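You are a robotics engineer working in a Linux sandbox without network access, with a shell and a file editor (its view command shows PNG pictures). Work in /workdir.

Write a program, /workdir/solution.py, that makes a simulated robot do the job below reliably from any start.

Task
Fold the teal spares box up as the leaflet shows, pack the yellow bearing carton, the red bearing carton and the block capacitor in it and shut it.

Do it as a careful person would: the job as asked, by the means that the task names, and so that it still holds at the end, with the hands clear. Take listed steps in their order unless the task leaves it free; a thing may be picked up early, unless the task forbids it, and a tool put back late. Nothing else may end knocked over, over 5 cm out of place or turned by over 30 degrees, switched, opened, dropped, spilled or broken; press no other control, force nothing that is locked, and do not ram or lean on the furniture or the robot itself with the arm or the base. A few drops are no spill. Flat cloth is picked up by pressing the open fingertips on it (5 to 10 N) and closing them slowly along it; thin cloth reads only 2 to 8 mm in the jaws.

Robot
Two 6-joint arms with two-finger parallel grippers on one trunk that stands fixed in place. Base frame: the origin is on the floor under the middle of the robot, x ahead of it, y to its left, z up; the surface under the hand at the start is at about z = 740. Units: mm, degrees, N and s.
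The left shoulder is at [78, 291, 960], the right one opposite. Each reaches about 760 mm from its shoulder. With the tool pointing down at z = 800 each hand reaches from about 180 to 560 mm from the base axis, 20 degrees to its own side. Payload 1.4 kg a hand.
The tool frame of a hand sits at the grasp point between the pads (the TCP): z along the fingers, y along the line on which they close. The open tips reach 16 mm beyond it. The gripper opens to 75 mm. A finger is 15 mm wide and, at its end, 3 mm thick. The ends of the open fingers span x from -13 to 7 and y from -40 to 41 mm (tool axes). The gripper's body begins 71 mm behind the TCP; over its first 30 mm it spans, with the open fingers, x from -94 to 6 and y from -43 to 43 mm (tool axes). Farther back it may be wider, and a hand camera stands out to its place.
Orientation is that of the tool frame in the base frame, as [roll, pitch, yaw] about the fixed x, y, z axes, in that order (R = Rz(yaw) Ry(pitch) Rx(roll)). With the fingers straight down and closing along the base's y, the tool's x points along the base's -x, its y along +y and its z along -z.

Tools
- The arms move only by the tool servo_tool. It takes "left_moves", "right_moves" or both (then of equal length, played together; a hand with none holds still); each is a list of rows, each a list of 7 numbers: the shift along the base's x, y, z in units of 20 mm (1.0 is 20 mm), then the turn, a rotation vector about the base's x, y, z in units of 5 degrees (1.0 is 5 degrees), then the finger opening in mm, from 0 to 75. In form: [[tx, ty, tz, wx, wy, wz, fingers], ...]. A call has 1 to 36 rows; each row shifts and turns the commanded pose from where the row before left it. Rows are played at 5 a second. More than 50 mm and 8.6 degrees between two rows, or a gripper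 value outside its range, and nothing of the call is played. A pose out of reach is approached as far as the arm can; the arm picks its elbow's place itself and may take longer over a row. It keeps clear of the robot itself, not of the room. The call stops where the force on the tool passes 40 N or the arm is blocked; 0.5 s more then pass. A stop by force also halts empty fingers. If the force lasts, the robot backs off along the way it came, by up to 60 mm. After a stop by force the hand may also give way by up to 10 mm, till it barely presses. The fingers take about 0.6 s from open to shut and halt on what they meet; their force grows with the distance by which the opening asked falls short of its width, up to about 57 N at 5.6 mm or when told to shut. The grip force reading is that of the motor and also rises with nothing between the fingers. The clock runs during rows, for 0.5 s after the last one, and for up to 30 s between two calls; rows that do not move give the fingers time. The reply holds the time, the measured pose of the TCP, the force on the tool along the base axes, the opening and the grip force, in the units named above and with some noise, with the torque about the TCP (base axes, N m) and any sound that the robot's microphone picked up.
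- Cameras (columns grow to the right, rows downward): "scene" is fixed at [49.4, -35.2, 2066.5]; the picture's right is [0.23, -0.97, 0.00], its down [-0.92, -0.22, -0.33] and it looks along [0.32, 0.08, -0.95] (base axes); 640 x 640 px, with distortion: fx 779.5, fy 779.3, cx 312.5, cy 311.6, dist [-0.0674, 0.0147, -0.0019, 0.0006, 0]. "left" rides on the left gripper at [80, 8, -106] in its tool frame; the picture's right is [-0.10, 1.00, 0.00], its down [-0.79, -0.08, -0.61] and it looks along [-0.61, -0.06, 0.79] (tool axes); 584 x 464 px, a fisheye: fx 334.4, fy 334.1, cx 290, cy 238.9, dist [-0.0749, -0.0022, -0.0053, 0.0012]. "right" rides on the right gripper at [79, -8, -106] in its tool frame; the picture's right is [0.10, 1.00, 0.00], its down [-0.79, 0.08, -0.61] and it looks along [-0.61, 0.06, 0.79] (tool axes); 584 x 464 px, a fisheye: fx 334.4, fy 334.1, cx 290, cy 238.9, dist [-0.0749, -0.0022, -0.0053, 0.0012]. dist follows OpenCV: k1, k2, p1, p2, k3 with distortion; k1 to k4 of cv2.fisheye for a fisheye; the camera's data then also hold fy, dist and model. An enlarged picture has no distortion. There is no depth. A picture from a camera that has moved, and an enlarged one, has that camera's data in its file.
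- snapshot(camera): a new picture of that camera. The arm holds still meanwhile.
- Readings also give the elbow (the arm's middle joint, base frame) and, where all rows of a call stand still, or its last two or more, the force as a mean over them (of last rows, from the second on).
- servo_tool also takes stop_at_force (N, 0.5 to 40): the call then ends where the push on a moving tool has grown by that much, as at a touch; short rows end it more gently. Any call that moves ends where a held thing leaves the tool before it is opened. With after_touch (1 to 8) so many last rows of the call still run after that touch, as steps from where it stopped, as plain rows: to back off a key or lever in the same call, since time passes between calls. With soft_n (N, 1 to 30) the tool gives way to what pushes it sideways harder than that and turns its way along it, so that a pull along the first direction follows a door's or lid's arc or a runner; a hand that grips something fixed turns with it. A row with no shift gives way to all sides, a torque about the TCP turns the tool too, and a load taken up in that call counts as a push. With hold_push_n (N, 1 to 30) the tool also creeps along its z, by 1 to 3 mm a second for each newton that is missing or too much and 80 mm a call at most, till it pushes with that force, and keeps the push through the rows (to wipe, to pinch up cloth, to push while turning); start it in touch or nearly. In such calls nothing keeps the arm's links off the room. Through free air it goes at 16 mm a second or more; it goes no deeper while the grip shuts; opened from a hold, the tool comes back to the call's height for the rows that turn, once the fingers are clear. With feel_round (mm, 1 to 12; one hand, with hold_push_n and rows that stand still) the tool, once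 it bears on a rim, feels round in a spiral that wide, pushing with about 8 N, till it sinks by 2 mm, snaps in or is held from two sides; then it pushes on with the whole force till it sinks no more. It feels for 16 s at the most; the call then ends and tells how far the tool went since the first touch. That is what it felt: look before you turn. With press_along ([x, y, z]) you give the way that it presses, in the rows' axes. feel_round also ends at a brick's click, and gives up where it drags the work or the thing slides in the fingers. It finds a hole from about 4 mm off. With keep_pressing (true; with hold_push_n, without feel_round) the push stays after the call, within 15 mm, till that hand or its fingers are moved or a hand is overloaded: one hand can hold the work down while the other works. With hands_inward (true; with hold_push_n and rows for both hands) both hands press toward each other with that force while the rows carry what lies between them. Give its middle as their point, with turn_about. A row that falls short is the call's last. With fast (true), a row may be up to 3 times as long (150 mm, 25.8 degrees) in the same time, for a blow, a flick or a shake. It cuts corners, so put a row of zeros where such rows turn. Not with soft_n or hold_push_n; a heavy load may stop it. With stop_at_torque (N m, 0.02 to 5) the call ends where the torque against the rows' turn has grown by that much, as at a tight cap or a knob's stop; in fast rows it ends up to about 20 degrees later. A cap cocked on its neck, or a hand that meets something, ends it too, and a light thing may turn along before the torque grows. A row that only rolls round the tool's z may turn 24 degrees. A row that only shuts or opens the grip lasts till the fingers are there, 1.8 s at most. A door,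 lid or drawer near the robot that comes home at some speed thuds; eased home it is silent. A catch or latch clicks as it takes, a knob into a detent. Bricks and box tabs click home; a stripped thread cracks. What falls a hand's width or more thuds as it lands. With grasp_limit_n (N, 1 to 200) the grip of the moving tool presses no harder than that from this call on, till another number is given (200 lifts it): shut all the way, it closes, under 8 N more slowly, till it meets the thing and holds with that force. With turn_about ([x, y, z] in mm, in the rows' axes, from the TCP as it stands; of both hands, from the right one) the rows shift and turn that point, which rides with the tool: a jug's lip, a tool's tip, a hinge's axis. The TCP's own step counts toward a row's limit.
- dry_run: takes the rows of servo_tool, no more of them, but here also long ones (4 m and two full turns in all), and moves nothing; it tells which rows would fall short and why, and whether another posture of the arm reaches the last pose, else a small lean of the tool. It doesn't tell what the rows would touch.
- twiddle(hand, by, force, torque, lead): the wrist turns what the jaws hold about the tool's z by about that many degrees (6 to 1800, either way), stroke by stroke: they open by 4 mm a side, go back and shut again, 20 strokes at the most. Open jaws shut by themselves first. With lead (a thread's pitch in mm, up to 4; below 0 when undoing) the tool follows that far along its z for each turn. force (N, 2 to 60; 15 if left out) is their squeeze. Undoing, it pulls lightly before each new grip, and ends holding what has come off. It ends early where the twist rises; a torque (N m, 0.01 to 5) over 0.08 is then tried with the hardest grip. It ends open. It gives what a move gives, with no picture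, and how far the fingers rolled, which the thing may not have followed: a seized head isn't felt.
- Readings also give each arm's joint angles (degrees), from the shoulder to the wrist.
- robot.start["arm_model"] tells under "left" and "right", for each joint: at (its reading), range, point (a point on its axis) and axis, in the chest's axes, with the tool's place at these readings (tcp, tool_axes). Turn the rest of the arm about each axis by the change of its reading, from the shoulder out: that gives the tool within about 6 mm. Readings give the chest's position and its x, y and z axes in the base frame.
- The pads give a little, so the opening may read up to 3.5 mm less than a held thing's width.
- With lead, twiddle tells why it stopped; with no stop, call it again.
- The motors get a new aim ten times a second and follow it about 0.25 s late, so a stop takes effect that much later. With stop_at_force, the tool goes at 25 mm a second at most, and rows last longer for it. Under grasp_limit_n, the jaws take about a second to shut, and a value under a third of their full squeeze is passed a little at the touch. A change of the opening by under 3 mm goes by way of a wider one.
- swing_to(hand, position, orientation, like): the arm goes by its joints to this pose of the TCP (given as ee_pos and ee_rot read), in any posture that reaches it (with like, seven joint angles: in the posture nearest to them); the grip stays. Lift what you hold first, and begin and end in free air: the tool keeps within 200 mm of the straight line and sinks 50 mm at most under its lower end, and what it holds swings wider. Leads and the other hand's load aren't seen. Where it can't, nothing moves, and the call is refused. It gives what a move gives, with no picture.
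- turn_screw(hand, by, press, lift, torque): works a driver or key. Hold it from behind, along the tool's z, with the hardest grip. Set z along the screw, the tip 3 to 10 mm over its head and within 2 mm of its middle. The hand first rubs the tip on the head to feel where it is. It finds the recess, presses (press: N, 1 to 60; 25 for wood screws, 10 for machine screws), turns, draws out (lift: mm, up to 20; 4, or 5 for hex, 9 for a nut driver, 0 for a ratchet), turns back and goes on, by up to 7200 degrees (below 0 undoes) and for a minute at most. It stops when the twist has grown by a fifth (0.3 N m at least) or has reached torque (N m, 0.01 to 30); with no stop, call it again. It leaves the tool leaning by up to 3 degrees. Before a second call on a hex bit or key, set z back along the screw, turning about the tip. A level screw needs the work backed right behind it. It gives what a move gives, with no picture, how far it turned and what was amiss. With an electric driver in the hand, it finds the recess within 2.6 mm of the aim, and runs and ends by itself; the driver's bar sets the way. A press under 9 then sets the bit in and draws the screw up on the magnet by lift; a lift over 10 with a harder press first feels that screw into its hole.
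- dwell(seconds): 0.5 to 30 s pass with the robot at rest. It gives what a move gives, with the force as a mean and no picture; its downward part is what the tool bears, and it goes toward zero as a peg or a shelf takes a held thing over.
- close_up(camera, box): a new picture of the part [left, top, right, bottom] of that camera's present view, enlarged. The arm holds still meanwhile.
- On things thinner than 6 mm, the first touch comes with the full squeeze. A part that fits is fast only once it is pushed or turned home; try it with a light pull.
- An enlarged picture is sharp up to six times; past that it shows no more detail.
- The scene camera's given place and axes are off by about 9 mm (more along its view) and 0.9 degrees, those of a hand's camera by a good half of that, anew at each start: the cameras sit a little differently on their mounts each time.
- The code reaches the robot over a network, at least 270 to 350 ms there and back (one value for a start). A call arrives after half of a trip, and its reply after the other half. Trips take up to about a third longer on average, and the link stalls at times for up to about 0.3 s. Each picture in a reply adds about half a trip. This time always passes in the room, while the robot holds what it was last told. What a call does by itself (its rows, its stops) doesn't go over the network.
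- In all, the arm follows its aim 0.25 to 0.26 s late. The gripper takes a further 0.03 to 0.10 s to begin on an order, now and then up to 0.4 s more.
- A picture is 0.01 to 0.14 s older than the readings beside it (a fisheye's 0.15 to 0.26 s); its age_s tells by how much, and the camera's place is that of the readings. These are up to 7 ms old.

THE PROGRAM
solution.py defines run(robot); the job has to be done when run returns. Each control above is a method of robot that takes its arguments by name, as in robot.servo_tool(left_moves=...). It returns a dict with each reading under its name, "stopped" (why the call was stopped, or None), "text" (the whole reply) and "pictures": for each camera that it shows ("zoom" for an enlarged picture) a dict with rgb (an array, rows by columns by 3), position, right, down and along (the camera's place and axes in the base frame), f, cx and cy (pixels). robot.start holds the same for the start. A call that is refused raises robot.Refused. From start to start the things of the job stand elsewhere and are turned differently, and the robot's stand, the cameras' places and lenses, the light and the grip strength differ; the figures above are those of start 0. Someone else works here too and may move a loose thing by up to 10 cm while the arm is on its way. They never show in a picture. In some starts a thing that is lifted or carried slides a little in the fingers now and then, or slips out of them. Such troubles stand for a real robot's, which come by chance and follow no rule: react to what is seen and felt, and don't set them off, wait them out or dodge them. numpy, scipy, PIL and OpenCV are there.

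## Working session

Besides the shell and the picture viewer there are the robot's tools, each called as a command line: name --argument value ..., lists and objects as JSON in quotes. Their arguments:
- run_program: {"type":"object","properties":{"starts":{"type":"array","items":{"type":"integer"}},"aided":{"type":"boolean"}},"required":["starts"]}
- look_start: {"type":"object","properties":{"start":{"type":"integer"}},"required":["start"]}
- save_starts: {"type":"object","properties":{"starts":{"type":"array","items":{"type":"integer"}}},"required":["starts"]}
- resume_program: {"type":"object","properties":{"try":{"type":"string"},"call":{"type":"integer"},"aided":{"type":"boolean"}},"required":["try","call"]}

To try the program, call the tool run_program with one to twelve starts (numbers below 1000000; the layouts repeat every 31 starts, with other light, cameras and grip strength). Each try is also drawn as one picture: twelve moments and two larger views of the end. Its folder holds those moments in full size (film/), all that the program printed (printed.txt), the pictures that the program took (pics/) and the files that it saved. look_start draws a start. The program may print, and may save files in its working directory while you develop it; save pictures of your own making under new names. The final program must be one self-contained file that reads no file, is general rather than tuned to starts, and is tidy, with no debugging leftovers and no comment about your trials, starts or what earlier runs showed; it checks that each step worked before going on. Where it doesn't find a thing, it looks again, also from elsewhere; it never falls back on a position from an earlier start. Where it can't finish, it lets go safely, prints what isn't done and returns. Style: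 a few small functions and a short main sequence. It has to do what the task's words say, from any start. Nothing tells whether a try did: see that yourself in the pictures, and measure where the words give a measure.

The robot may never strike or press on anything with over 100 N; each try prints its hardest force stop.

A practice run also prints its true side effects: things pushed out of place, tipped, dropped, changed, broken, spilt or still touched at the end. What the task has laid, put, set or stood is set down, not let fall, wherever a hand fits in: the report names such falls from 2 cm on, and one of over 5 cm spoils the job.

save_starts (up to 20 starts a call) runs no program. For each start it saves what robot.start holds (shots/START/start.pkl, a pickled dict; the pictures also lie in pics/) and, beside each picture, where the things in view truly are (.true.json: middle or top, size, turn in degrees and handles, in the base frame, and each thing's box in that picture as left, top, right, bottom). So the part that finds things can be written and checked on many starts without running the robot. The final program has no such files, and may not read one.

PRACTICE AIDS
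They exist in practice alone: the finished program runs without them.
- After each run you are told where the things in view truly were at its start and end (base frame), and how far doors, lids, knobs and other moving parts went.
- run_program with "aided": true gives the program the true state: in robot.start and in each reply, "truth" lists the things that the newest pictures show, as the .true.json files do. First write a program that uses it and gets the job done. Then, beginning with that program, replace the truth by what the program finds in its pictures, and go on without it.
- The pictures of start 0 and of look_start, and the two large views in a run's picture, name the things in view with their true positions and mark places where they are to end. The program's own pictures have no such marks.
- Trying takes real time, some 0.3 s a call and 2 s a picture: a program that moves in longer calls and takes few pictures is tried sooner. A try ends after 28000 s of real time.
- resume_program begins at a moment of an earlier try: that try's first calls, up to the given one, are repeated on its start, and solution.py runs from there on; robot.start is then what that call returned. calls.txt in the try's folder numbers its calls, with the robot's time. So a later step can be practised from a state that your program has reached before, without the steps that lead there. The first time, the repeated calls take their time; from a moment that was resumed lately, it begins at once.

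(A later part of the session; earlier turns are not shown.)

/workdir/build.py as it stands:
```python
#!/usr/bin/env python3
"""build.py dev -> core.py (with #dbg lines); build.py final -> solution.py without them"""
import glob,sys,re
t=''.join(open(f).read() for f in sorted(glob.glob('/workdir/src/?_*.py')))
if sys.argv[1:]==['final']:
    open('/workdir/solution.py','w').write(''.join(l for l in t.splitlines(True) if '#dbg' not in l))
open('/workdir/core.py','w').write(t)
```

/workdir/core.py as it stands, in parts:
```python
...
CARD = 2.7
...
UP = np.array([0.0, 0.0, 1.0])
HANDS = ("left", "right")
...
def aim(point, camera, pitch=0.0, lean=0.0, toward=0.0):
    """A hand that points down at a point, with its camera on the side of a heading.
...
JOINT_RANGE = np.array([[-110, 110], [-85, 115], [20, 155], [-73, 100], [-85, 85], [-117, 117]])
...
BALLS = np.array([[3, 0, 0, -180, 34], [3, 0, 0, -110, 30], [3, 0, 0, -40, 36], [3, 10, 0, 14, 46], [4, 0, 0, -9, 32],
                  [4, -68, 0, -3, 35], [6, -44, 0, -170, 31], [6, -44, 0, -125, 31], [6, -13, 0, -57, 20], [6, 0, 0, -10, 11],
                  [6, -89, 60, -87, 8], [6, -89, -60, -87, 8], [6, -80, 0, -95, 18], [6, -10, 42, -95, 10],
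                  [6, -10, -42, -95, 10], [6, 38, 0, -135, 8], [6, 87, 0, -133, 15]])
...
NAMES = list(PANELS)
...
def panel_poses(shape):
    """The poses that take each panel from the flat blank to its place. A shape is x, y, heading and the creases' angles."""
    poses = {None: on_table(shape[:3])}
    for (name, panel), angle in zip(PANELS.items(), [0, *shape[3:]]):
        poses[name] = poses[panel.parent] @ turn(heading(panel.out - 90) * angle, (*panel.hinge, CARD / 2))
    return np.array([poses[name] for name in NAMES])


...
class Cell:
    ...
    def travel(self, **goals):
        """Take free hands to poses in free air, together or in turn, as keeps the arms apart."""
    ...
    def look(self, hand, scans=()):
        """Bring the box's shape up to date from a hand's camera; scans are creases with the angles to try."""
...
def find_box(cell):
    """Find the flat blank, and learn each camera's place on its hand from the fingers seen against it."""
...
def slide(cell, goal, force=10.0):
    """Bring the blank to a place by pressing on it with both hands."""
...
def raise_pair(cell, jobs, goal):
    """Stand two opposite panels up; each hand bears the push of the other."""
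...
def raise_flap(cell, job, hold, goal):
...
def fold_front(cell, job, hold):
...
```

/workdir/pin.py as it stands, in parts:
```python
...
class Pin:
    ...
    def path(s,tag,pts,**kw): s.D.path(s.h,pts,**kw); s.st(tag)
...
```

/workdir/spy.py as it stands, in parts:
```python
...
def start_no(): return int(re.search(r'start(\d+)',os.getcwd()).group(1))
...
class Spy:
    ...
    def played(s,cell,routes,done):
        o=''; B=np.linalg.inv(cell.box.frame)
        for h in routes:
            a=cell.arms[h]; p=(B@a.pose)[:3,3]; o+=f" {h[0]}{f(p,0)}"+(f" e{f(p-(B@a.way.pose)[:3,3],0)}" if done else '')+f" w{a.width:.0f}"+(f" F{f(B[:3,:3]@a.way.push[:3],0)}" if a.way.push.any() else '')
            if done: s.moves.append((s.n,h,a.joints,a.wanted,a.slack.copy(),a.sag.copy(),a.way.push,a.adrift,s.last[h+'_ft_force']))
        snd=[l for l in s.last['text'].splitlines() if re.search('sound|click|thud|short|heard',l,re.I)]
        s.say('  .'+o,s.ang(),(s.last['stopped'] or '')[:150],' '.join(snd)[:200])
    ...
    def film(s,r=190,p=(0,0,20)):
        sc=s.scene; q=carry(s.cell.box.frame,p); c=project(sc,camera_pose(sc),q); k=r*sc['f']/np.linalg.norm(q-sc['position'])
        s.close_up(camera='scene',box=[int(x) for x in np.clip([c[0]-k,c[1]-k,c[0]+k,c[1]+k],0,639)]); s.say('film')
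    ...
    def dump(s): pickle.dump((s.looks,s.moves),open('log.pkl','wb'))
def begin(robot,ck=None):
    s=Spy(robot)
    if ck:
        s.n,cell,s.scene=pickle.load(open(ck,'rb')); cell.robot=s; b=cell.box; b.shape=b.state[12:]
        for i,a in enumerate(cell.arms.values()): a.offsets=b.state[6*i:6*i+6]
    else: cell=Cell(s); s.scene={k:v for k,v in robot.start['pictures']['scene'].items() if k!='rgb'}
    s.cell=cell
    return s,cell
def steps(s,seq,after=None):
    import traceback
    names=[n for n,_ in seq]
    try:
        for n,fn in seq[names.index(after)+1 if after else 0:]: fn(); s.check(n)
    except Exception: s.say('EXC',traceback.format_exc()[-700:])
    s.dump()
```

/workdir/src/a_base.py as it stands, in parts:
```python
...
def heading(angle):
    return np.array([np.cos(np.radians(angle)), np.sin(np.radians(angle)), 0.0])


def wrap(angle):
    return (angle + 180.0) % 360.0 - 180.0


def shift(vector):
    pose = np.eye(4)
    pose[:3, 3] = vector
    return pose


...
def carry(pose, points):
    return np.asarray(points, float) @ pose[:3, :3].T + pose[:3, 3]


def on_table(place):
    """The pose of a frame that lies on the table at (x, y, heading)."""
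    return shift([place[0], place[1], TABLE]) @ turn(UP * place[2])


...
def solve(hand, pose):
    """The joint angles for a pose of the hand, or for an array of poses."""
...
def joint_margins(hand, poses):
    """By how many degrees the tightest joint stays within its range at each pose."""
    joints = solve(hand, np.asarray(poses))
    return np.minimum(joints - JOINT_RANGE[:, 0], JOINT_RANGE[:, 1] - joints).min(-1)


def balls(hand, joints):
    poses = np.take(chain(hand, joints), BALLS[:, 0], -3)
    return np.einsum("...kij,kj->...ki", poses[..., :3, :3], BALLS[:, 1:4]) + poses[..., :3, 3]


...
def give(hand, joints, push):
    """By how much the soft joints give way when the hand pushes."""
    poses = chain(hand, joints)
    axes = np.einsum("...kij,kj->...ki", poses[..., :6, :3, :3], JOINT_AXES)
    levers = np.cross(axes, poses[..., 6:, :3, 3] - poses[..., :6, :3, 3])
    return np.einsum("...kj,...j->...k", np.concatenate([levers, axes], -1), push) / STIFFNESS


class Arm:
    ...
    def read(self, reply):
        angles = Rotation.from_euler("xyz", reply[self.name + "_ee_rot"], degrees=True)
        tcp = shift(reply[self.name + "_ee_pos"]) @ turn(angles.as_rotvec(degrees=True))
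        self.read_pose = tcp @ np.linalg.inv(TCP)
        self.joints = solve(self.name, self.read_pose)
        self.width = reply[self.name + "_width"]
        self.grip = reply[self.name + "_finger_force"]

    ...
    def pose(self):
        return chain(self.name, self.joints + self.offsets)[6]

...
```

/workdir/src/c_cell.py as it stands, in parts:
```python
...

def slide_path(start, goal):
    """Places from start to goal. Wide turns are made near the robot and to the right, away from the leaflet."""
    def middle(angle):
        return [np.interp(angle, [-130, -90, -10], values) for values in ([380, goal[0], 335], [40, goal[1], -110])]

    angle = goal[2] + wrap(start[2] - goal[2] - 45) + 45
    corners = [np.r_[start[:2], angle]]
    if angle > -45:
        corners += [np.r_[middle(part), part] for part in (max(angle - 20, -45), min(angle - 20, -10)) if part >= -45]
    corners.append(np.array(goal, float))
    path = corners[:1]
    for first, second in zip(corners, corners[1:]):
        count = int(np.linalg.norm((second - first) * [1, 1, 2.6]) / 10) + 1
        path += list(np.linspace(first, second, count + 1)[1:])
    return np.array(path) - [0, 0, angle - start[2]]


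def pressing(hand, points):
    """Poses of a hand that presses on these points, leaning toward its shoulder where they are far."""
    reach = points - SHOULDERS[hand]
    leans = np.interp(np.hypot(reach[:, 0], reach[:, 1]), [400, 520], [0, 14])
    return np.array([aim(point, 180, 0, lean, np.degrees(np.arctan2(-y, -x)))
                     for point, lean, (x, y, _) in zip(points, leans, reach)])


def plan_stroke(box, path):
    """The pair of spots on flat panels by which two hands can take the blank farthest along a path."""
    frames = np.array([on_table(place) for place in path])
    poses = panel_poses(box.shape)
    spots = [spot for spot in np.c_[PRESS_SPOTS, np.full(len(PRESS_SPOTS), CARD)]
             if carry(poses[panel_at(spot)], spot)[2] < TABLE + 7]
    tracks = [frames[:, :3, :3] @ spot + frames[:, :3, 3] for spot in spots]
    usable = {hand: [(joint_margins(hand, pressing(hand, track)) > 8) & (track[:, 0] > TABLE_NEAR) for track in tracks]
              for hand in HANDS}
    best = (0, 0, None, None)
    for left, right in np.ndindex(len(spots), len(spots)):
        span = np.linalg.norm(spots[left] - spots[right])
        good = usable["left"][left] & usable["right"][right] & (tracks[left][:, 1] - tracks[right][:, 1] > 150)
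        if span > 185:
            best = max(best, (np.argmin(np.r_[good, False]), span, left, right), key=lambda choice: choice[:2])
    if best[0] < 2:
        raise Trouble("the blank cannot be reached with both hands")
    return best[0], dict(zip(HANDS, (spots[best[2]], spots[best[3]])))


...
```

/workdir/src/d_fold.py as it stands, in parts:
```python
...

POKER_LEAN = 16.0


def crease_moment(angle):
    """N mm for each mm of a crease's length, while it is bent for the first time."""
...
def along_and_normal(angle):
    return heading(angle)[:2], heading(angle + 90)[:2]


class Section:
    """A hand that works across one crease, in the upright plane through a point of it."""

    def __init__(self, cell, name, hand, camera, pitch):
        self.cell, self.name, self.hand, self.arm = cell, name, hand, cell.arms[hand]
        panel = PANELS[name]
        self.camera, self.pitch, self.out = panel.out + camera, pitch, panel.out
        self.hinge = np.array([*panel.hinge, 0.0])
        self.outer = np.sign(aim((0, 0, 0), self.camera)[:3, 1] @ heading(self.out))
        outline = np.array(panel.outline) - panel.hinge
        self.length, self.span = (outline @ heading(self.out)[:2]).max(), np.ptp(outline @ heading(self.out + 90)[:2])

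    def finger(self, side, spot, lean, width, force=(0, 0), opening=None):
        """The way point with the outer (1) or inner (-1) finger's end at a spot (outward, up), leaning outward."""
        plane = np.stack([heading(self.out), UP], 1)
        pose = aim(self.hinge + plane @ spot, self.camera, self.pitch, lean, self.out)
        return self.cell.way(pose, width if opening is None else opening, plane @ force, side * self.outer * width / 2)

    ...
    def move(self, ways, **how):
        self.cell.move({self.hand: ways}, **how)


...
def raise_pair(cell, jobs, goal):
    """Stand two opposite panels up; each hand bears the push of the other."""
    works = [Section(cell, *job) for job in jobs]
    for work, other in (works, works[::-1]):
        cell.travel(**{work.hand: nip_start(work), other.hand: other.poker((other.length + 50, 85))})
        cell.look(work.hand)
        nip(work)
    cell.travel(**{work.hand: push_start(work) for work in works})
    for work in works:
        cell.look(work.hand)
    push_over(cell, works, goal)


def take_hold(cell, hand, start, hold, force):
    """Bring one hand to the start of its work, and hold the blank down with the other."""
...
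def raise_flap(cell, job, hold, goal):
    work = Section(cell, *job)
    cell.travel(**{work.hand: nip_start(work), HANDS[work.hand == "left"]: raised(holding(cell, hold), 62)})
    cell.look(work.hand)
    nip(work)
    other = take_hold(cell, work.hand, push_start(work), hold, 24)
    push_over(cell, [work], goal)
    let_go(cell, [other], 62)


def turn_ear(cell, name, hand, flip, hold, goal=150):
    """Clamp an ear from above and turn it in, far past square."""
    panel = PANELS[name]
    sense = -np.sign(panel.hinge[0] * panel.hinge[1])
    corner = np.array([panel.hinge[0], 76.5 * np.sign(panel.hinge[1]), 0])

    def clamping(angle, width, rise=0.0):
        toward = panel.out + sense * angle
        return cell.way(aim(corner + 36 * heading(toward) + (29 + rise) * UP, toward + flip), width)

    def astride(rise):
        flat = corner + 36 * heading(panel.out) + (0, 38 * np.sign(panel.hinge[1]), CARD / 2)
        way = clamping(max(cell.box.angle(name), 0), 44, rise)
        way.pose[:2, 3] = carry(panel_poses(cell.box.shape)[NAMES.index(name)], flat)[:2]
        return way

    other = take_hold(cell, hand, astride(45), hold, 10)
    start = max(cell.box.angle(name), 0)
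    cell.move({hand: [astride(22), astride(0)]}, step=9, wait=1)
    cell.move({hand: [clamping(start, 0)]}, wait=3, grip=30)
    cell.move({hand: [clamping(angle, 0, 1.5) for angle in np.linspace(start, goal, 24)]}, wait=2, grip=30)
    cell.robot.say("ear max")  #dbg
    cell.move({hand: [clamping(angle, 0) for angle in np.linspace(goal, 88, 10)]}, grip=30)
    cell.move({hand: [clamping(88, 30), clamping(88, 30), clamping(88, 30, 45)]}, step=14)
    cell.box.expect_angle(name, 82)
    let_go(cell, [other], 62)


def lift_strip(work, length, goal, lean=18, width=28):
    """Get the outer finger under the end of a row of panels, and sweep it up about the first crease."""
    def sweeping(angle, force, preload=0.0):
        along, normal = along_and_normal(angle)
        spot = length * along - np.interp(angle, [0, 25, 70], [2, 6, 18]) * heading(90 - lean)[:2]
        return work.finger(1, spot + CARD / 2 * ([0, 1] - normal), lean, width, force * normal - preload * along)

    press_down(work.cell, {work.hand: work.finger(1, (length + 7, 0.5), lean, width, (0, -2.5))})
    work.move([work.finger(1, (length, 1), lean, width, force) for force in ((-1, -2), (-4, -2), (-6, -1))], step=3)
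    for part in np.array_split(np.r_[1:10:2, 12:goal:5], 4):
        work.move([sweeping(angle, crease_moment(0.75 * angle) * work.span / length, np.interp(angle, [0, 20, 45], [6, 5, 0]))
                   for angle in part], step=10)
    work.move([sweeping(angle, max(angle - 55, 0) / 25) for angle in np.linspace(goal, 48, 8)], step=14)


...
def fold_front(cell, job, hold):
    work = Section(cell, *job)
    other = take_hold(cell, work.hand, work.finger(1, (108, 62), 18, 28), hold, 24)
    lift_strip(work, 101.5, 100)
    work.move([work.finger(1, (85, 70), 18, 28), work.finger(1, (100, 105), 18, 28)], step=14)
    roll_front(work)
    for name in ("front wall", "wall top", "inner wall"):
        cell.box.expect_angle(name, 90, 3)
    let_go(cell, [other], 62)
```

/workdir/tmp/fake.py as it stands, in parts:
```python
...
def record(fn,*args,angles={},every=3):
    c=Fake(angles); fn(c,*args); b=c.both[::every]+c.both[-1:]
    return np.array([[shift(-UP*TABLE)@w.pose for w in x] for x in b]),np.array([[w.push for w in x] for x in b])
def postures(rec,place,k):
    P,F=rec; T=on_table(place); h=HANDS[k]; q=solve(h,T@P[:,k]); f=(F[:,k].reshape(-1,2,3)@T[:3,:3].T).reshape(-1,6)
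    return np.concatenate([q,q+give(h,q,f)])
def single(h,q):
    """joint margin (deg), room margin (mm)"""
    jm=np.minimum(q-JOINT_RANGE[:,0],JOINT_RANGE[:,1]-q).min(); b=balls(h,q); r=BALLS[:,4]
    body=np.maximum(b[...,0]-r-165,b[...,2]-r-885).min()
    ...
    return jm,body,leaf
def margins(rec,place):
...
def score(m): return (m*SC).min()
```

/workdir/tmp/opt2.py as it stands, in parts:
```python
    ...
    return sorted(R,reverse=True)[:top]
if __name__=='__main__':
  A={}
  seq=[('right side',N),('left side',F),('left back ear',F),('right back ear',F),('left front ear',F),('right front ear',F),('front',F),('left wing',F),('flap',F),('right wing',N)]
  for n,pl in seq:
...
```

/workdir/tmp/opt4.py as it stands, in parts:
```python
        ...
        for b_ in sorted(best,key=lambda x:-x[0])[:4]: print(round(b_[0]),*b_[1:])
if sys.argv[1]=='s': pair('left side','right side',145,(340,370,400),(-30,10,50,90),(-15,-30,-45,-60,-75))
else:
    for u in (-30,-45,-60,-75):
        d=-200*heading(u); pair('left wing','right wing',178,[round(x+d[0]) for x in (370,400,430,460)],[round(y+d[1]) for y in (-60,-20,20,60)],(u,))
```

```bash
cd /workdir && sed -i 's/HANDS\[work.hand == "left"\]: raised(holding(cell, hold), 62)})/HANDS[work.hand == "left"]: HOMES[HANDS[work.hand == "left"]]})/' src/d_fold.py && ./build.py && cat > tmp/opt5.py <<'E'
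from fake import *
from functools import lru_cache
H0=((0,0),0,0,0,0)
def worker(fn,hand,*a,angles={}):
    """worker poses, pushes and a mask of rows in which the holder is down"""
    P,F=record(fn,*a,angles=angles,every=4); k=HANDS.index(hand)
    return (P,F),np.abs(F[:,1-k,2])>1
UPS={'left side':80,'right side':80}
def options(op):
    o=[]
    for h in HANDS:
        if 'ear' in op: o+=[((h,f),worker(turn_ear,h,op,h,f,H0,angles=UPS)) for f in (0,180)]
        elif op=='front wall': o+=[((h,k,p),worker(fold_front,h,(op,h,k,p),H0)) for k in (90,-90) for p in (-15,0,15)]
        else: o+=[((h,k,p),worker(raise_flap,h,(op,h,k,p),H0,178)) for k in (90,-90) for p in (-15,0,15)]
    return o
SPOTS={'left wing':[(200,-55),(200,-30)],'right wing':[(200,55),(200,30)],'flap':[(140,0),(160,0)],'front wall':[(20,0),(40,0)],
 'left front ear':[(160,0),(220,0),(95,0),(-150,0)],'right front ear':[(160,0),(220,0),(95,0)],'left back ear':[(-150,0),(220,0),(-95,0),(-40,0)],'right back ear':[(-150,0),(220,0),(-95,0),(-40,0)]}
@lru_cache(None)
def holders(op):
    L=[(s,c,0,l,t) for s in SPOTS[op] for c in range(-180,180,30) for l,t in [(0,0)]+[(l,t) for l in (12,22,30) for t in range(-180,180,30)]]
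    return L,np.array([aim((*s,CARD),*p) for s,*p in L])
def hold_ok(op,place,h):
    L,P=holders(op); q=solve(h,on_table(place)@P); F=np.tile([0,0,-(10 if 'ear' in op else 24),0,0,0.],(len(q),1))
    Q=np.stack([q,q+give(h,q,F),solve(h,shift(UP*62)@on_table(place)@P)],1)
    jm=np.minimum(Q-JOINT_RANGE[:,0],JOINT_RANGE[:,1]-Q).min((1,2)); b=balls(h,Q); r=BALLS[:,4]
    body=np.maximum(b[...,0]-r-165,b[...,2]-r-885).min((1,2)); leaf=np.maximum(570+.3*(b[...,2]-740)-b[...,0]-r,-30-b[...,1]-r)[:,0].min(1)
    s=np.minimum(np.minimum(2*jm,body),1.5*leaf); lean=np.array([l[3] for l in L]); keep=np.nonzero(s>12)[0]
    return keep,b[keep],np.minimum(s[keep],40),lean[keep]
OPT={}
def best(op,place):
    if op not in OPT: OPT[op]=options(op)
    out=(-99,); hk={}
    for o,(rec,down) in OPT[op]:
        h=o[0]; k=HANDS.index(h); q=postures(rec,place,k); s=single(h,q); s0=min(2*s[0],s[1],1.5*s[2])
        if s0<max(out[0],0): out=max(out,(min(s0,-1),o)); continue
        oh=HANDS[1-k]
        if oh not in hk: hk[oh]=hold_ok(op,place,oh)
        keep,b,sh,lean=hk[oh]
        if not len(keep): continue
        wb=balls(h,q[np.r_[down,down]][::2]); r=BALLS[:,4]; W=wb.reshape(-1,3); wr=np.tile(r,len(wb))
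        B=b.reshape(-1,3); d=np.sqrt(np.maximum((B**2).sum(1)[:,None]+(W**2).sum(1)-2*B@W.T,0))-wr
        cl=(d.min(1).reshape(len(keep),3,-1)-r).min((1,2))
        t=np.minimum(np.minimum(cl,sh),s0)-.25*lean-.15*abs(o[2] if len(o)>2 else 0); i=t.argmax()
        out=max(out,(round(t[i]),o,holders(op)[0][keep[i]],[round(x) for x in (*s,sh[i],cl[i])]),key=lambda x:x[0])
    return out
if __name__=='__main__':
  if sys.argv[1]=='lid':
    ops=('left wing','right wing','flap')
    for u in (-55,-70,-85,-100):
      for x in (350,390,430):
        for y in (-120,-60,0,60):
            d=-190*heading(u); pl=(round(x+d[0]),round(y+d[1]),u)
            print(pl,[round(best(op,pl)[0]) for op in ops],flush=True)
  else:
    ops=('left front ear','right front ear','left back ear','right back ear','front wall')
    for u in (-15,-35,-55,-75,-90):
      for x in (350,390,430):
        for y in (-80,-30,20,70):
            print((x,y,u),[round(best(op,(x,y,u))[0]) for op in ops],flush=True)
E
cd tmp; export OMP_NUM_THREADS=1 OPENBLAS_NUM_THREADS=1; (time python3 opt5.py lid > o1.txt 2>&1) 2>&1 | grep real & python3 opt5.py body > o2.txt 2>&1; wait; paste o1.txt o2.txt | tail -62
```

```text
real	0m22.930s
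(241, 36, -55) [-40, 7, 25]	(350, -80, -15) [-31, 2, -22, 1, -42]
(241, 96, -55) [26, 10, 29]	(350, -30, -15) [-37, 2, -13, 4, -42]
(241, 156, -55) [26, 10, 34]	(350, 20, -15) [-35, -1, -17, 14, -42]
(241, 216, -55) [26, 10, 35]	(350, 70, -15) [-40, -1, -30, 13, -43]
(281, 36, -55) [-40, 32, 30]	(390, -80, -15) [-18, -4, -27, 18, -15]
(281, 96, -55) [-40, 35, 30]	(390, -30, -15) [-24, -2, -40, 18, -15]
(281, 156, -55) [-24, 35, 32]	(390, 20, -15) [-30, -2, -40, 10, -15]
(281, 216, -55) [-24, 36, 33]	(390, 70, -15) [-40, 1, -40, -40, -15]
(321, 36, -55) [-40, 32, 32]	(430, -80, -15) [-6, -14, -40, 17, -1]
(321, 96, -55) [-40, 34, 30]	(430, -30, -15) [-6, 6, -40, -40, -1]
(321, 156, -55) [-40, 28, 33]	(430, 20, -15) [-40, -4, -40, -40, 4]
(321, 216, -55) [-41, 16, 14]	(430, 70, -15) [-40, -4, -40, -40, 10]
(285, 59, -70) [-13, -3, 37]	(350, -80, -35) [-27, -5, 4, 29, -14]
(285, 119, -70) [-40, 0, 37]	(350, -30, -35) [-23, -11, 14, 32, -13]
(285, 179, -70) [2, 0, 37]	(350, 20, -35) [-33, -18, -40, 32, -13]
(285, 239, -70) [8, -6, 35]	(350, 70, -35) [-40, -28, -40, 32, -13]
(325, 59, -70) [-40, 20, 37]	(390, -80, -35) [-19, -14, 5, 37, 4]
(325, 119, -70) [-40, 26, 37]	(390, -30, -35) [-24, -20, -40, 37, 4]
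(325, 179, -70) [-40, 17, 37]	(390, 20, -35) [-40, -23, -40, 37, 4]
(325, 239, -70) [-31, 13, 35]	(390, 70, -35) [-38, -23, -40, 9, 1]
(365, 59, -70) [-40, 28, 37]	(430, -80, -35) [-8, -22, -40, 37, 28]
(365, 119, -70) [-40, 24, 37]	(430, -30, -35) [-32, -29, -40, 31, 28]
(365, 179, -70) [-40, 22, 35]	(430, 20, -35) [-40, -38, -40, 5, 28]
(365, 239, -70) [-40, 25, 35]	(430, 70, -35) [-34, -8, -40, -40, 26]
(333, 69, -85) [5, -10, 37]	(350, -80, -55) [-19, -37, 34, 34, 4]
(333, 129, -85) [3, -18, 37]	(350, -30, -55) [-23, -37, 37, 37, 5]
(333, 189, -85) [-11, -10, 37]	(350, 20, -55) [-14, -37, 20, 35, 5]
(333, 249, -85) [-7, -10, 29]	(350, 70, -55) [1, -37, -40, 35, 5]
(373, 69, -85) [-40, 8, 37]	(390, -80, -55) [-12, -11, 34, 37, 30]
(373, 129, -85) [-40, 9, 37]	(390, -30, -55) [-8, -11, 12, 37, 30]
(373, 189, -85) [-40, 9, 37]	(390, 20, -55) [-8, -11, -40, 37, 30]
(373, 249, -85) [-40, 9, 35]	(390, 70, -55) [6, -11, -40, 34, 30]
(413, 69, -85) [-40, 13, 37]	(430, -80, -55) [-7, -59, -26, 37, 34]
(413, 129, -85) [-40, 12, 37]	(430, -30, -55) [-15, -61, -40, 37, 34]
(413, 189, -85) [-40, 11, 35]	(430, 20, -55) [-3, -49, -40, 33, 33]
(413, 249, -85) [-40, 14, 34]	(430, 70, -55) [9, -40, -40, -8, 33]
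(383, 67, -100) [7, -6, 37]	(350, -80, -75) [5, -11, 40, 37, 27]
(383, 127, -100) [6, -6, 37]	(350, -30, -75) [16, -11, 40, 35, 32]
(383, 187, -100) [-27, -6, 37]	(350, 20, -75) [28, -11, 40, 20, 32]
(383, 247, -100) [-19, -11, 28]	(350, 70, -75) [40, -40, 14, 5, 32]
(423, 67, -100) [8, 0, 37]	(390, -80, -75) [11, -30, 40, 37, 34]
(423, 127, -100) [-7, 7, 37]	(390, -30, -75) [21, -40, 38, 37, 34]
(423, 187, -100) [-22, 10, 35]	(390, 20, -75) [33, -42, 11, 27, 34]
(423, 247, -100) [-40, 11, 35]	(390, 70, -75) [40, -30, -40, 13, 34]
(463, 67, -100) [-40, -15, 37]	(430, -80, -75) [-40, -26, 28, 37, 32]
(463, 127, -100) [-40, 21, 37]	(430, -30, -75) [26, -36, -15, 39, 36]
(463, 187, -100) [-40, 27, 35]	(430, 20, -75) [37, -40, -40, 33, 35]
(463, 247, -100) [-40, 12, 27]	(430, 70, -75) [40, -23, -40, 20, 34]
	(350, -80, -90) [35, -27, 40, 16, 34]
	(350, -30, -90) [40, -29, 40, -7, 34]
	(350, 20, -90) [40, -11, 40, 11, 34]
	(350, 70, -90) [40, 11, 37, 17, 34]
	(390, -80, -90) [-15, -22, 40, 21, 32]
	(390, -30, -90) [34, -19, 40, 1, 34]
	(390, 20, -90) [40, -2, 37, 16, 34]
	(390, 70, -90) [40, 17, -1, 16, 34]
	(430, -80, -90) [-40, -24, 40, 26, 32]
	(430, -30, -90) [-40, -8, 30, 8, 33]
	(430, 20, -90) [16, 5, -20, -8, 34]
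	(430, 70, -90) [16, 22, -40, 17, 34]
```

```bash
cd /workdir && python3 - <<'E'
p='src/d_fold.py'; t=open(p).read()
t=t.replace('def turn_ear(cell, name, hand, flip, hold, goal=150):','def turn_ear(cell, name, hand, flip, hold, start=30, goal=145):')
a=t.index('    def astride(rise):'); b=t.index('    cell.move({hand: [clamping(start, 0)]}')
t=t[:a]+'''    def astride(rise):
        flat = corner + 36 * heading(panel.out) + (0, 38 * np.sign(panel.hinge[1]), CARD / 2)
        ear = carry(panel_poses(cell.box.shape)[NAMES.index(name)], flat)
        way = clamping(start, 54, rise)
        across = way.pose[:3, 1]
        return way._replace(pose=shift(across * (across @ (ear - way.pose[:3, 3]))) @ way.pose)

    other = take_hold(cell, hand, astride(45), hold, 10)
    cell.move({hand: [astride(22), astride(0)]}, step=9, wait=1)
'''+t[b:]
t=t.replace('''def lift_strip(work, length, goal, lean=18, width=28):''','''def lift_strip(work, length, goal, width, lean=18):''')
t=t.replace('''    work.move([sweeping(angle, max(angle - 55, 0) / 25) for angle in np.linspace(goal, 48, 8)], step=14)
''','')
t=t.replace('''    lift_strip(work, 101.5, 100)
    work.move([work.finger(1, (85, 70), 18, 28), work.finger(1, (100, 105), 18, 28)], step=14)
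''','''    lift_strip(work, 101.5, 100, 28)
    work.move([work.finger(1, spot, 18, 28) for spot in ((20, 82), (60, 66), (85, 70), (100, 105))], step=14)
''')
t+='''

def shut_lid(cell, job, hold):
    work, clamp = Section(cell, *job), Section(cell, "front wall", *hold)

    def closing(angle, force):
        along, normal = along_and_normal(90 + angle)
        return work.finger(1, (0, 49.5) + 112 * along - 3 * normal, 18, 60, force * (normal - 0.6 * along))

    cell.travel(**{work.hand: work.finger(1, (188, 70), 18, 60), clamp.hand: clamp.finger(0, (-3.4, 75), 0, 36)})
    cell.look(clamp.hand)
    clamp.move([clamp.finger(0, (-3.4, 24), 0, 36)], step=10)
    clamp.move([clamp.finger(0, (-3.4, 24), 0, 0, (0, -4))], wait=3)
    cell.look(work.hand)
    lift_strip(work, 181, 90, 60)
    work.move([closing(angle, 2) for angle in (0, 7, 14, 20)], step=8)
    clamp.move([clamp.finger(0, spot, 0, 36) for spot in ((-3.4, 24), (-3.4, 24), (-3.4, 24), (5, 60), (110, 70))], step=14)
    for part in np.split(np.linspace(25, 92, 12), 4):
        work.move([closing(angle, 3) for angle in part], step=8)
'''
open(p,'w').write(t)
E
./build.py; cd tmp; sed -i 's/for p in (-15,0,15)/for p in (-30,-15,0,15,30)/g' opt4.py opt5.py
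python3 - <<'E'
t=open('opt5.py').read()
a=t.index("if __name__")
t=t[:a]+'''@lru_cache(None)
def pairs(a,b,goal):
    opts=[(k,p) for k in (90,-90) for p in (-30,-15,0,15,30)]
    return opts,{o1+o2:record(raise_pair,[(a,'left',*o1),(b,'right',*o2)],goal,every=5) for o1 in opts for o2 in opts}
@lru_cache(None)
def shuts():
    opts=[(k,p) for k in (90,-90) for p in (-30,-15,0,15,30)]
    return opts,{o1+o2:record(shut_lid,('back wall','right',*o2),('left',*o1),every=4) for o1 in opts for o2 in opts}
def pair(op,pl):
    opts,R=shuts() if op=='shut' else pairs('left '+op,'right '+op,145 if op=='side' else 178)
    sl={o:single('left',postures(R[o+opts[0]],pl,0)) for o in opts}; sr={o:single('right',postures(R[opts[0]+o],pl,1)) for o in opts}
    c=[(-1,)]
    for o1,o2 in itertools.product(opts,opts):
        if min(sl[o1])<0 or min(sr[o2])<0: continue
        m=margins(R[o1+o2],pl); c.append((round(min(score(m),40)-.15*(abs(o1[1])+abs(o2[1]))),o1+o2,m))
    return max(c,key=lambda x:x[0])
def any_op(op,pl): return pair(op,pl) if op in('side','wing','shut') else best(op,pl)
OPS=('side','left front ear','right front ear','left back ear','right back ear','front wall','wing','left wing','right wing','flap','shut')
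if __name__=='__main__':
    res={}
    for u in eval(sys.argv[1]):
      for x in (300,330,360,390,420):
        for y in (-80,-40,0,40,80,130,180):
            res[x,y,u]=[any_op(op,(x,y,u))[0] for op in OPS]
    pickle.dump(res,open(sys.argv[2],'wb'))
'''
open('opt5.py','w').write(t)
E
export OMP_NUM_THREADS=1 OPENBLAS_NUM_THREADS=1; time (python3 opt5.py "(0,-20,-40,-55)" r1.pkl & python3 opt5.py "(-70,-85,-100,-115)" r2.pkl; wait)
cat > show.py <<'E'
import pickle,numpy as np,itertools
R={**pickle.load(open('r1.pkl','rb')),**pickle.load(open('r2.pkl','rb'))}
K=list(R); S=np.array([R[k] for k in K],float)
print('side LF RF LB RB front wing Lw Rw flap shut')
for j in range(S.shape[1]): print(j,[(K[i],int(S[i,j])) for i in np.argsort(-S[:,j])[:3]],(S[:,j]>15).sum())
for name,cols in (('ears+front',[1,2,3,4,5]),('sides+LF',[0,1]),('sides+RF',[0,2]),('sides+LB',[0,3]),('sides+RB',[0,4]),('LF RF LB front',[1,2,3,5]),('LF LB RB front',[1,3,4,5]),('wingpair+flap',[6,9]),('wings',[7,8,9]),('Lw flap shut',[7,9,10]),('Rw flap shut',[8,9,10])):
    print(name)
    for i in np.argsort(-S[:,cols].min(1))[:3]: print('  ',K[i],S[i].astype(int))
E
python3 show.py
```

```text
side LF RF LB RB front wing Lw Rw flap shut
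0 [((390, -40, 0), 38), ((390, 0, 0), 38), ((390, 80, 0), 38)] 69
1 [((360, 180, -100), 40), ((330, 40, -100), 40), ((330, 80, -100), 40)] 113
2 [((420, 180, -115), 40), ((420, 130, -115), 40), ((420, 80, -115), 40)] 102
3 [((420, -80, -100), 40), ((420, -40, -100), 40), ((390, 0, -100), 40)] 109
4 [((420, 40, -70), 40), ((420, -80, -85), 39), ((390, 80, -70), 39)] 138
5 [((330, -80, -115), 34), ((360, 0, -100), 34), ((360, 40, -100), 34)] 179
6 [((300, -40, 0), 33), ((300, 0, 0), 31), ((300, 40, 0), 31)] 8
7 [((300, -40, 0), 32), ((330, -40, 0), 32), ((300, 40, 0), 30)] 26
8 [((300, 130, -55), 35), ((300, 40, -40), 34), ((330, 80, -55), 34)] 69
9 [((420, 180, -100), 37), ((390, 130, -100), 37), ((390, 180, -100), 37)] 167
10 [((360, -40, -55), 32), ((360, 0, -55), 32), ((360, 80, -55), 32)] 68
ears+front
   (360, 0, -85) [-1 40 36 40 37 34 -1 -5 -1 37 22]
   (360, 40, -85) [-1 40 40 35 37 34 -1 -1 -1 37 22]
   (390, 0, -85) [ -1  40  40  32  37  34  -1 -40   7  34  13]
sides+LF
   (360, 130, -55) [ 15  32  -9  -2  18  32  -1 -40  13  30  27]
   (360, 80, -55) [ 15  16  -9 -14  37  32  -1 -40  18  30  32]
   (420, -80, 0) [ 38  14 -30 -40 -40  -7  -1 -40 -40 -40  -1]
sides+RF
   (390, -40, -20) [ 38  -9  17 -40  21  -4  -1 -40 -40 -40  -1]
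   (390, -80, -20) [ 38  -1  17 -16  21  -2  -1 -40 -40 -40  -1]
   (390, 0, -20) [ 38 -19  12 -40  27  -4  -1 -40 -40 -40  -1]
sides+LB
   (360, -80, -40) [ 33 -22  -7  31  34   4  -1 -40 -18 -25  31]
   (330, -80, -40) [ 21 -24 -24  18  25  -7  -1  -8   5  24  11]
   (330, -40, -40) [ 21 -19 -24  18  24  -7  -1 -40  26  28  11]
sides+RB
   (390, -40, -40) [ 33 -25  -5 -40  37  31  -1 -40  -2 -38  19]
   (360, -80, -40) [ 33 -22  -7  31  34   4  -1 -40 -18 -25  31]
   (390, -80, -40) [ 33 -18  -5   1  37  31  -1 -40 -27 -26  17]
LF RF LB front
   (360, 40, -100) [ -1  40  40  35  16  34  -1  17 -21  35   6]
   (330, -40, -100) [ -1  40  36  40  12  34  -1   6 -51  23  -1]
   (330, 0, -100) [ -1  40  36  40  12  34  -1   8 -51  32  -1]
LF LB RB front
   (360, 0, -85) [-1 40 36 40 37 34 -1 -5 -1 37 22]
   (360, 40, -85) [-1 40 40 35 37 34 -1 -1 -1 37 22]
   (360, -40, -85) [-1 40 23 40 37 34 -1 -7 -1 34 17]
wingpair+flap
   (360, -80, -115) [ -1  -1  39  36   3  32  -1  -1 -42  15   4]
   (360, 40, -115) [ -1  39  37   4   9  34  -1 -12 -42  21  10]
   (360, 0, -115) [ -1  22  37  14   9  34  -1  -2 -42  21   9]
wings
   (420, 130, -100) [ -1 -10  40  -1  18  32  -1  16   9  37   7]
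   (300, 180, -70) [ -1  40 -28  20  14  27  -1   9  17  37  -1]
   (300, 130, -70) [ -1  40 -28   9  14  30  -1   9  18  37  -1]
Lw flap shut
   (420, 40, -115) [ -1 -40  40  13  21  28  -1  17  -9  35  15]
   (420, 80, -115) [ -1 -14  40   5  23  28  -1  13  -1  35  13]
   (390, 130, -100) [-1 34 40 28 17 34 -1 12 -3 37 15]
Rw flap shut
   (390, 80, -70) [ -1  40  26  -1  39  34  -1 -40  28  35  26]
   (330, 40, -55) [ -1  -1 -37  -9  34  15  -1 -40  32  32  25]
   (330, 0, -55) [ -1 -12 -37  30  34  13  -1 -40  27  32  25]
real	5m20.502s
user	7m17.780s
sys	1m16.697s
```

```bash
cd /workdir
sed -i 's/^POKER_LEAN = 16.0\n//' src/d_fold.py && python3 - <<'E'
p='src/d_fold.py'; t=open(p).read()
t=t.replace('POKER_LEAN = 16.0\n\n\n','').replace('def __init__(self, cell, name, hand, camera, pitch):','def __init__(self, cell, name, hand, camera, pitch, lean=4.0):')
t=t.replace('self.camera, self.pitch, self.out = panel.out + camera, pitch, panel.out','self.camera, self.pitch, self.lean, self.out = panel.out + camera, pitch, lean, panel.out').replace('POKER_LEAN','self.lean')
t=t.replace('works = [Section(cell, *job) for job in jobs]','works = [Section(cell, *job, 16.0) for job in jobs]')
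open(p,'w').write(t)
E
./build.py; cd tmp; export OMP_NUM_THREADS=1 OPENBLAS_NUM_THREADS=1
sed -i "s/^SPOTS={/SPOTS={'left side':[(0,-60),(0,-30),(0,-105)],'right side':[(0,60),(0,30),(0,105)],/; s/(op,h,k,p),H0,178))/(op,h,k,p),H0,145 if 'side' in op else 178))/" opt5.py
cat > q1.py <<'E'
from opt5 import *
ops=('left side','right side','left wing','right wing')
for u in eval(sys.argv[1]):
  for x in (355,375,395):
    print(x,u,*[(y,[best(op,(x,y,u))[0] for op in ops]) for y in (20,70,120)],flush=True)
E
python3 q1.py "(-60,-75)" > o1.txt & python3 q1.py "(-90,-105)" > o2.txt; wait; cat o1.txt o2.txt
cat > q2.py <<'E'
from opt5 import *
pl=eval(sys.argv[1])
for op in sys.argv[2].split(','): print(op,any_op(op,pl))
E
python3 q2.py "(390,-10,-20)" side; python3 q2.py "(365,30,-82)" "left front ear,right front ear,left back ear,right back ear,front wall,flap,shut,left wing,right wing"
```

```text
355 -60 (20, [28, 36, np.float64(-40.0), 15]) (70, [25, 25, np.float64(-40.0), 17]) (120, [15, 11, np.float64(-40.0), 20])
375 -60 (20, [29, 32, np.float64(-40.0), 5]) (70, [28, 27, np.float64(-40.0), 14]) (120, [24, 16, np.float64(-40.0), 14])
395 -60 (20, [5, 35, np.float64(-40.0), np.float64(-6.2361230155592295)]) (70, [7, 32, np.float64(-40.0), 2]) (120, [8, 24, np.float64(-40.0), 3])
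355 -75 (20, [17, np.float64(-1.5741441307905006), 8, 16]) (70, [14, np.float64(-1.5741441307904438), -1, 28]) (120, [14, np.float64(-1.5741441307905006), -5, 30])
375 -75 (20, [12, 11, np.float64(-40.0), 11]) (70, [12, 1, np.float64(-40.0), 28]) (120, [11, 5, np.float64(-40.0), 30])
395 -75 (20, [np.float64(-5.778726519876841), 12, np.float64(-40.0), 6]) (70, [np.float64(-5.778726519876841), 12, np.float64(-40.0), 16]) (120, [0, 12, np.float64(-40.0), 27])
355 -90 (20, [8, np.float64(-17.529703332197528), 11, np.float64(-2.7054263496285387)]) (70, [14, np.float64(-15.50542634962855), 10, np.float64(-2.7054263496285103)]) (120, [14, np.float64(-15.505426349628465), 11, np.float64(-2.7054263496285955)])
375 -90 (20, [8, -1, 18, 5]) (70, [5, -1, 18, 6]) (120, [1, -1, 15, 7])
395 -90 (20, [np.float64(-5.417951884659118), 14, 26, 17]) (70, [np.float64(-20.320215192396404), 11, 26, 16]) (120, [np.float64(-22.291834300998516), 14, 16, 21])
355 -105 (20, [12, 7, 11, np.float64(-21.42420824559889)]) (70, [22, 10, -7, np.float64(-21.42420824559892)]) (120, [13, 10, -1, np.float64(-21.424208245598862)])
375 -105 (20, [12, 13, 13, np.float64(-1.4242082455989191)]) (70, [14, 27, 6, np.float64(-1.4242082455988339)]) (120, [5, 27, 9, np.float64(-1.4242082455990044)])
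395 -105 (20, [np.float64(-5.77872651987667), 14, 12, -1]) (70, [np.float64(-5.778726519876841), 30, 10, -1]) (120, [np.float64(-38.72015322498282), 30, 9, -1])
side (38, (90, 15, -90, 0), array([48., 23., 56., 62., 43.]))
left front ear (40, ('left', 0), ((160, 0), -150, 0, 0, 0), [28, 128, 67, 40, 47])
right front ear (38, ('left', 180), ((220, 0), -150, 0, 0, 0), [19, 49, 179, 40, 55])
left back ear (32, ('right', 0), ((-150, 0), -90, 0, 0, 0), [16, 148, 49, 40, 51])
right back ear (37, ('right', 180), ((-150, 0), -90, 0, 12, -180), [32, 68, 160, 40, 55])
front wall (34, ('left', 90, 0), ((40, 0), -150, 0, 22, -30), [36, 68, 138, 40, 46])
flap (34, ('right', -90, 0), ((140, 0), -60, 0, 22, -180), [37, 118, 90, 40, 42])
shut (26, (90, -15, -90, 30), array([19., 29., 33., 84., 33.]))
left wing (22, ('right', 90, -30), ((200, -30), 120, 0, 22, -180), [17, 143, 96, 32, 35])
right wing (16, ('right', -90, -30), ((200, 30), -90, 0, 30, -180), [22, 54, 192, 29, 28])
```

```bash
cd /workdir && python3 - <<'E'
p='src/c_cell.py'; t=open(p).read()
a=t.index('def slide_path('); b=t.index('def pressing(')
t=t[:a]+'''def slide_path(start, goal):
    goal = np.r_[goal[:2], start[2] + wrap(goal[2] - start[2])]
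    return np.linspace(start, goal, int(np.linalg.norm((goal - start) * [1, 1, 2.6]) / 10) + 2)


'''+t[b:]
t=t.replace("joint_margins(hand, pressing(hand, track)) > 8","joint_margins(hand, pressing(hand, track)) > 12")
open(p,'w').write(t)
p='spy.py'; t=open(p).read()
t=t.replace("a.slack.copy(),a.sag.copy(),","a.slack.copy(),0,")
open(p,'w').write(t)
E
./build.py; cd tmp; python3 q2.py "(380,-50,-40)" side;  python3 q2.py "(365,30,-60)" "left side,right side"
```

```text
side (33, (90, 30, -90, -15), array([53., 23., 47., 40., 48.]))
left side (28, ('left', 90, 30), ((0, -105), -180, 0, 30, 0), [44, 100, 38, 40, 44])
right side (35, ('right', -90, -30), ((0, 105), -120, 0, 0, 0), [23, 54, 125, 39, 69])
```

```bash
cd /workdir && cat > solution.py <<'E'
import sys; sys.path.insert(0,'/workdir')
from spy import *
def run(robot):
    s,c=begin(robot); V=start_no()//31
    R=np.arange(0,125,3.)
    def chk(h,*names): s.film(); c.look(h,[(n,R) for n in names])
    def single(n,h,k,p,hold,g): return (n.replace(' ','_'),lambda:(raise_flap(c,(n,h,k,p),hold,g),chk(h,n)))
    def ear(n,h,fl,hold): return (n.replace(' ','_'),lambda:(turn_ear(c,n,h,fl,hold),chk(h,n)))
    def sl(n,*p): return (n,lambda:slide(c,np.array(p,float)))
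    B=sl('B',365,30,-82)
    ears=[ear('left front ear','left',0,((160,0),-150,0,0,0)),ear('right front ear','left',180,((220,0),-150,0,0,0)),
          ear('left back ear','right',0,((-150,0),-90,0,0,0)),ear('right back ear','right',180,((-150,0),-90,0,12,180))]
    front=('front',lambda:(fold_front(c,('front wall','left',90,0),((40,0),-150,0,22,-30)),s.film()))
    lid=[single('flap','right',-90,0,((140,0),-60,0,22,180),178),single('left wing','right',90,-30,((200,-30),120,0,22,180),178),single('right wing','right',-90,-30,((200,30),-90,0,30,180),178)]
    shut=('shut',lambda:(shut_lid(c,('back wall','right',-90,30),('left',90,-15)),s.film()))
    seq=[('find',lambda:find_box(c))]
    if V==0: seq+=[sl('A',380,-50,-40),('sides',lambda:(raise_pair(c,[('left side','left',90,15),('right side','right',-90,-15)],145),chk('left','left side','right side'))),B]+ears
    if V==1: seq+=[sl('C',365,30,-60),single('right side','right',-90,-30,((0,105),-120,0,0,0),145),single('left side','left',90,30,((0,-40),-180,0,30,0),145)]
    if V==2: seq+=[B]+lid+[front]
    steps(s,seq)
E
```

```text
(no output)
```

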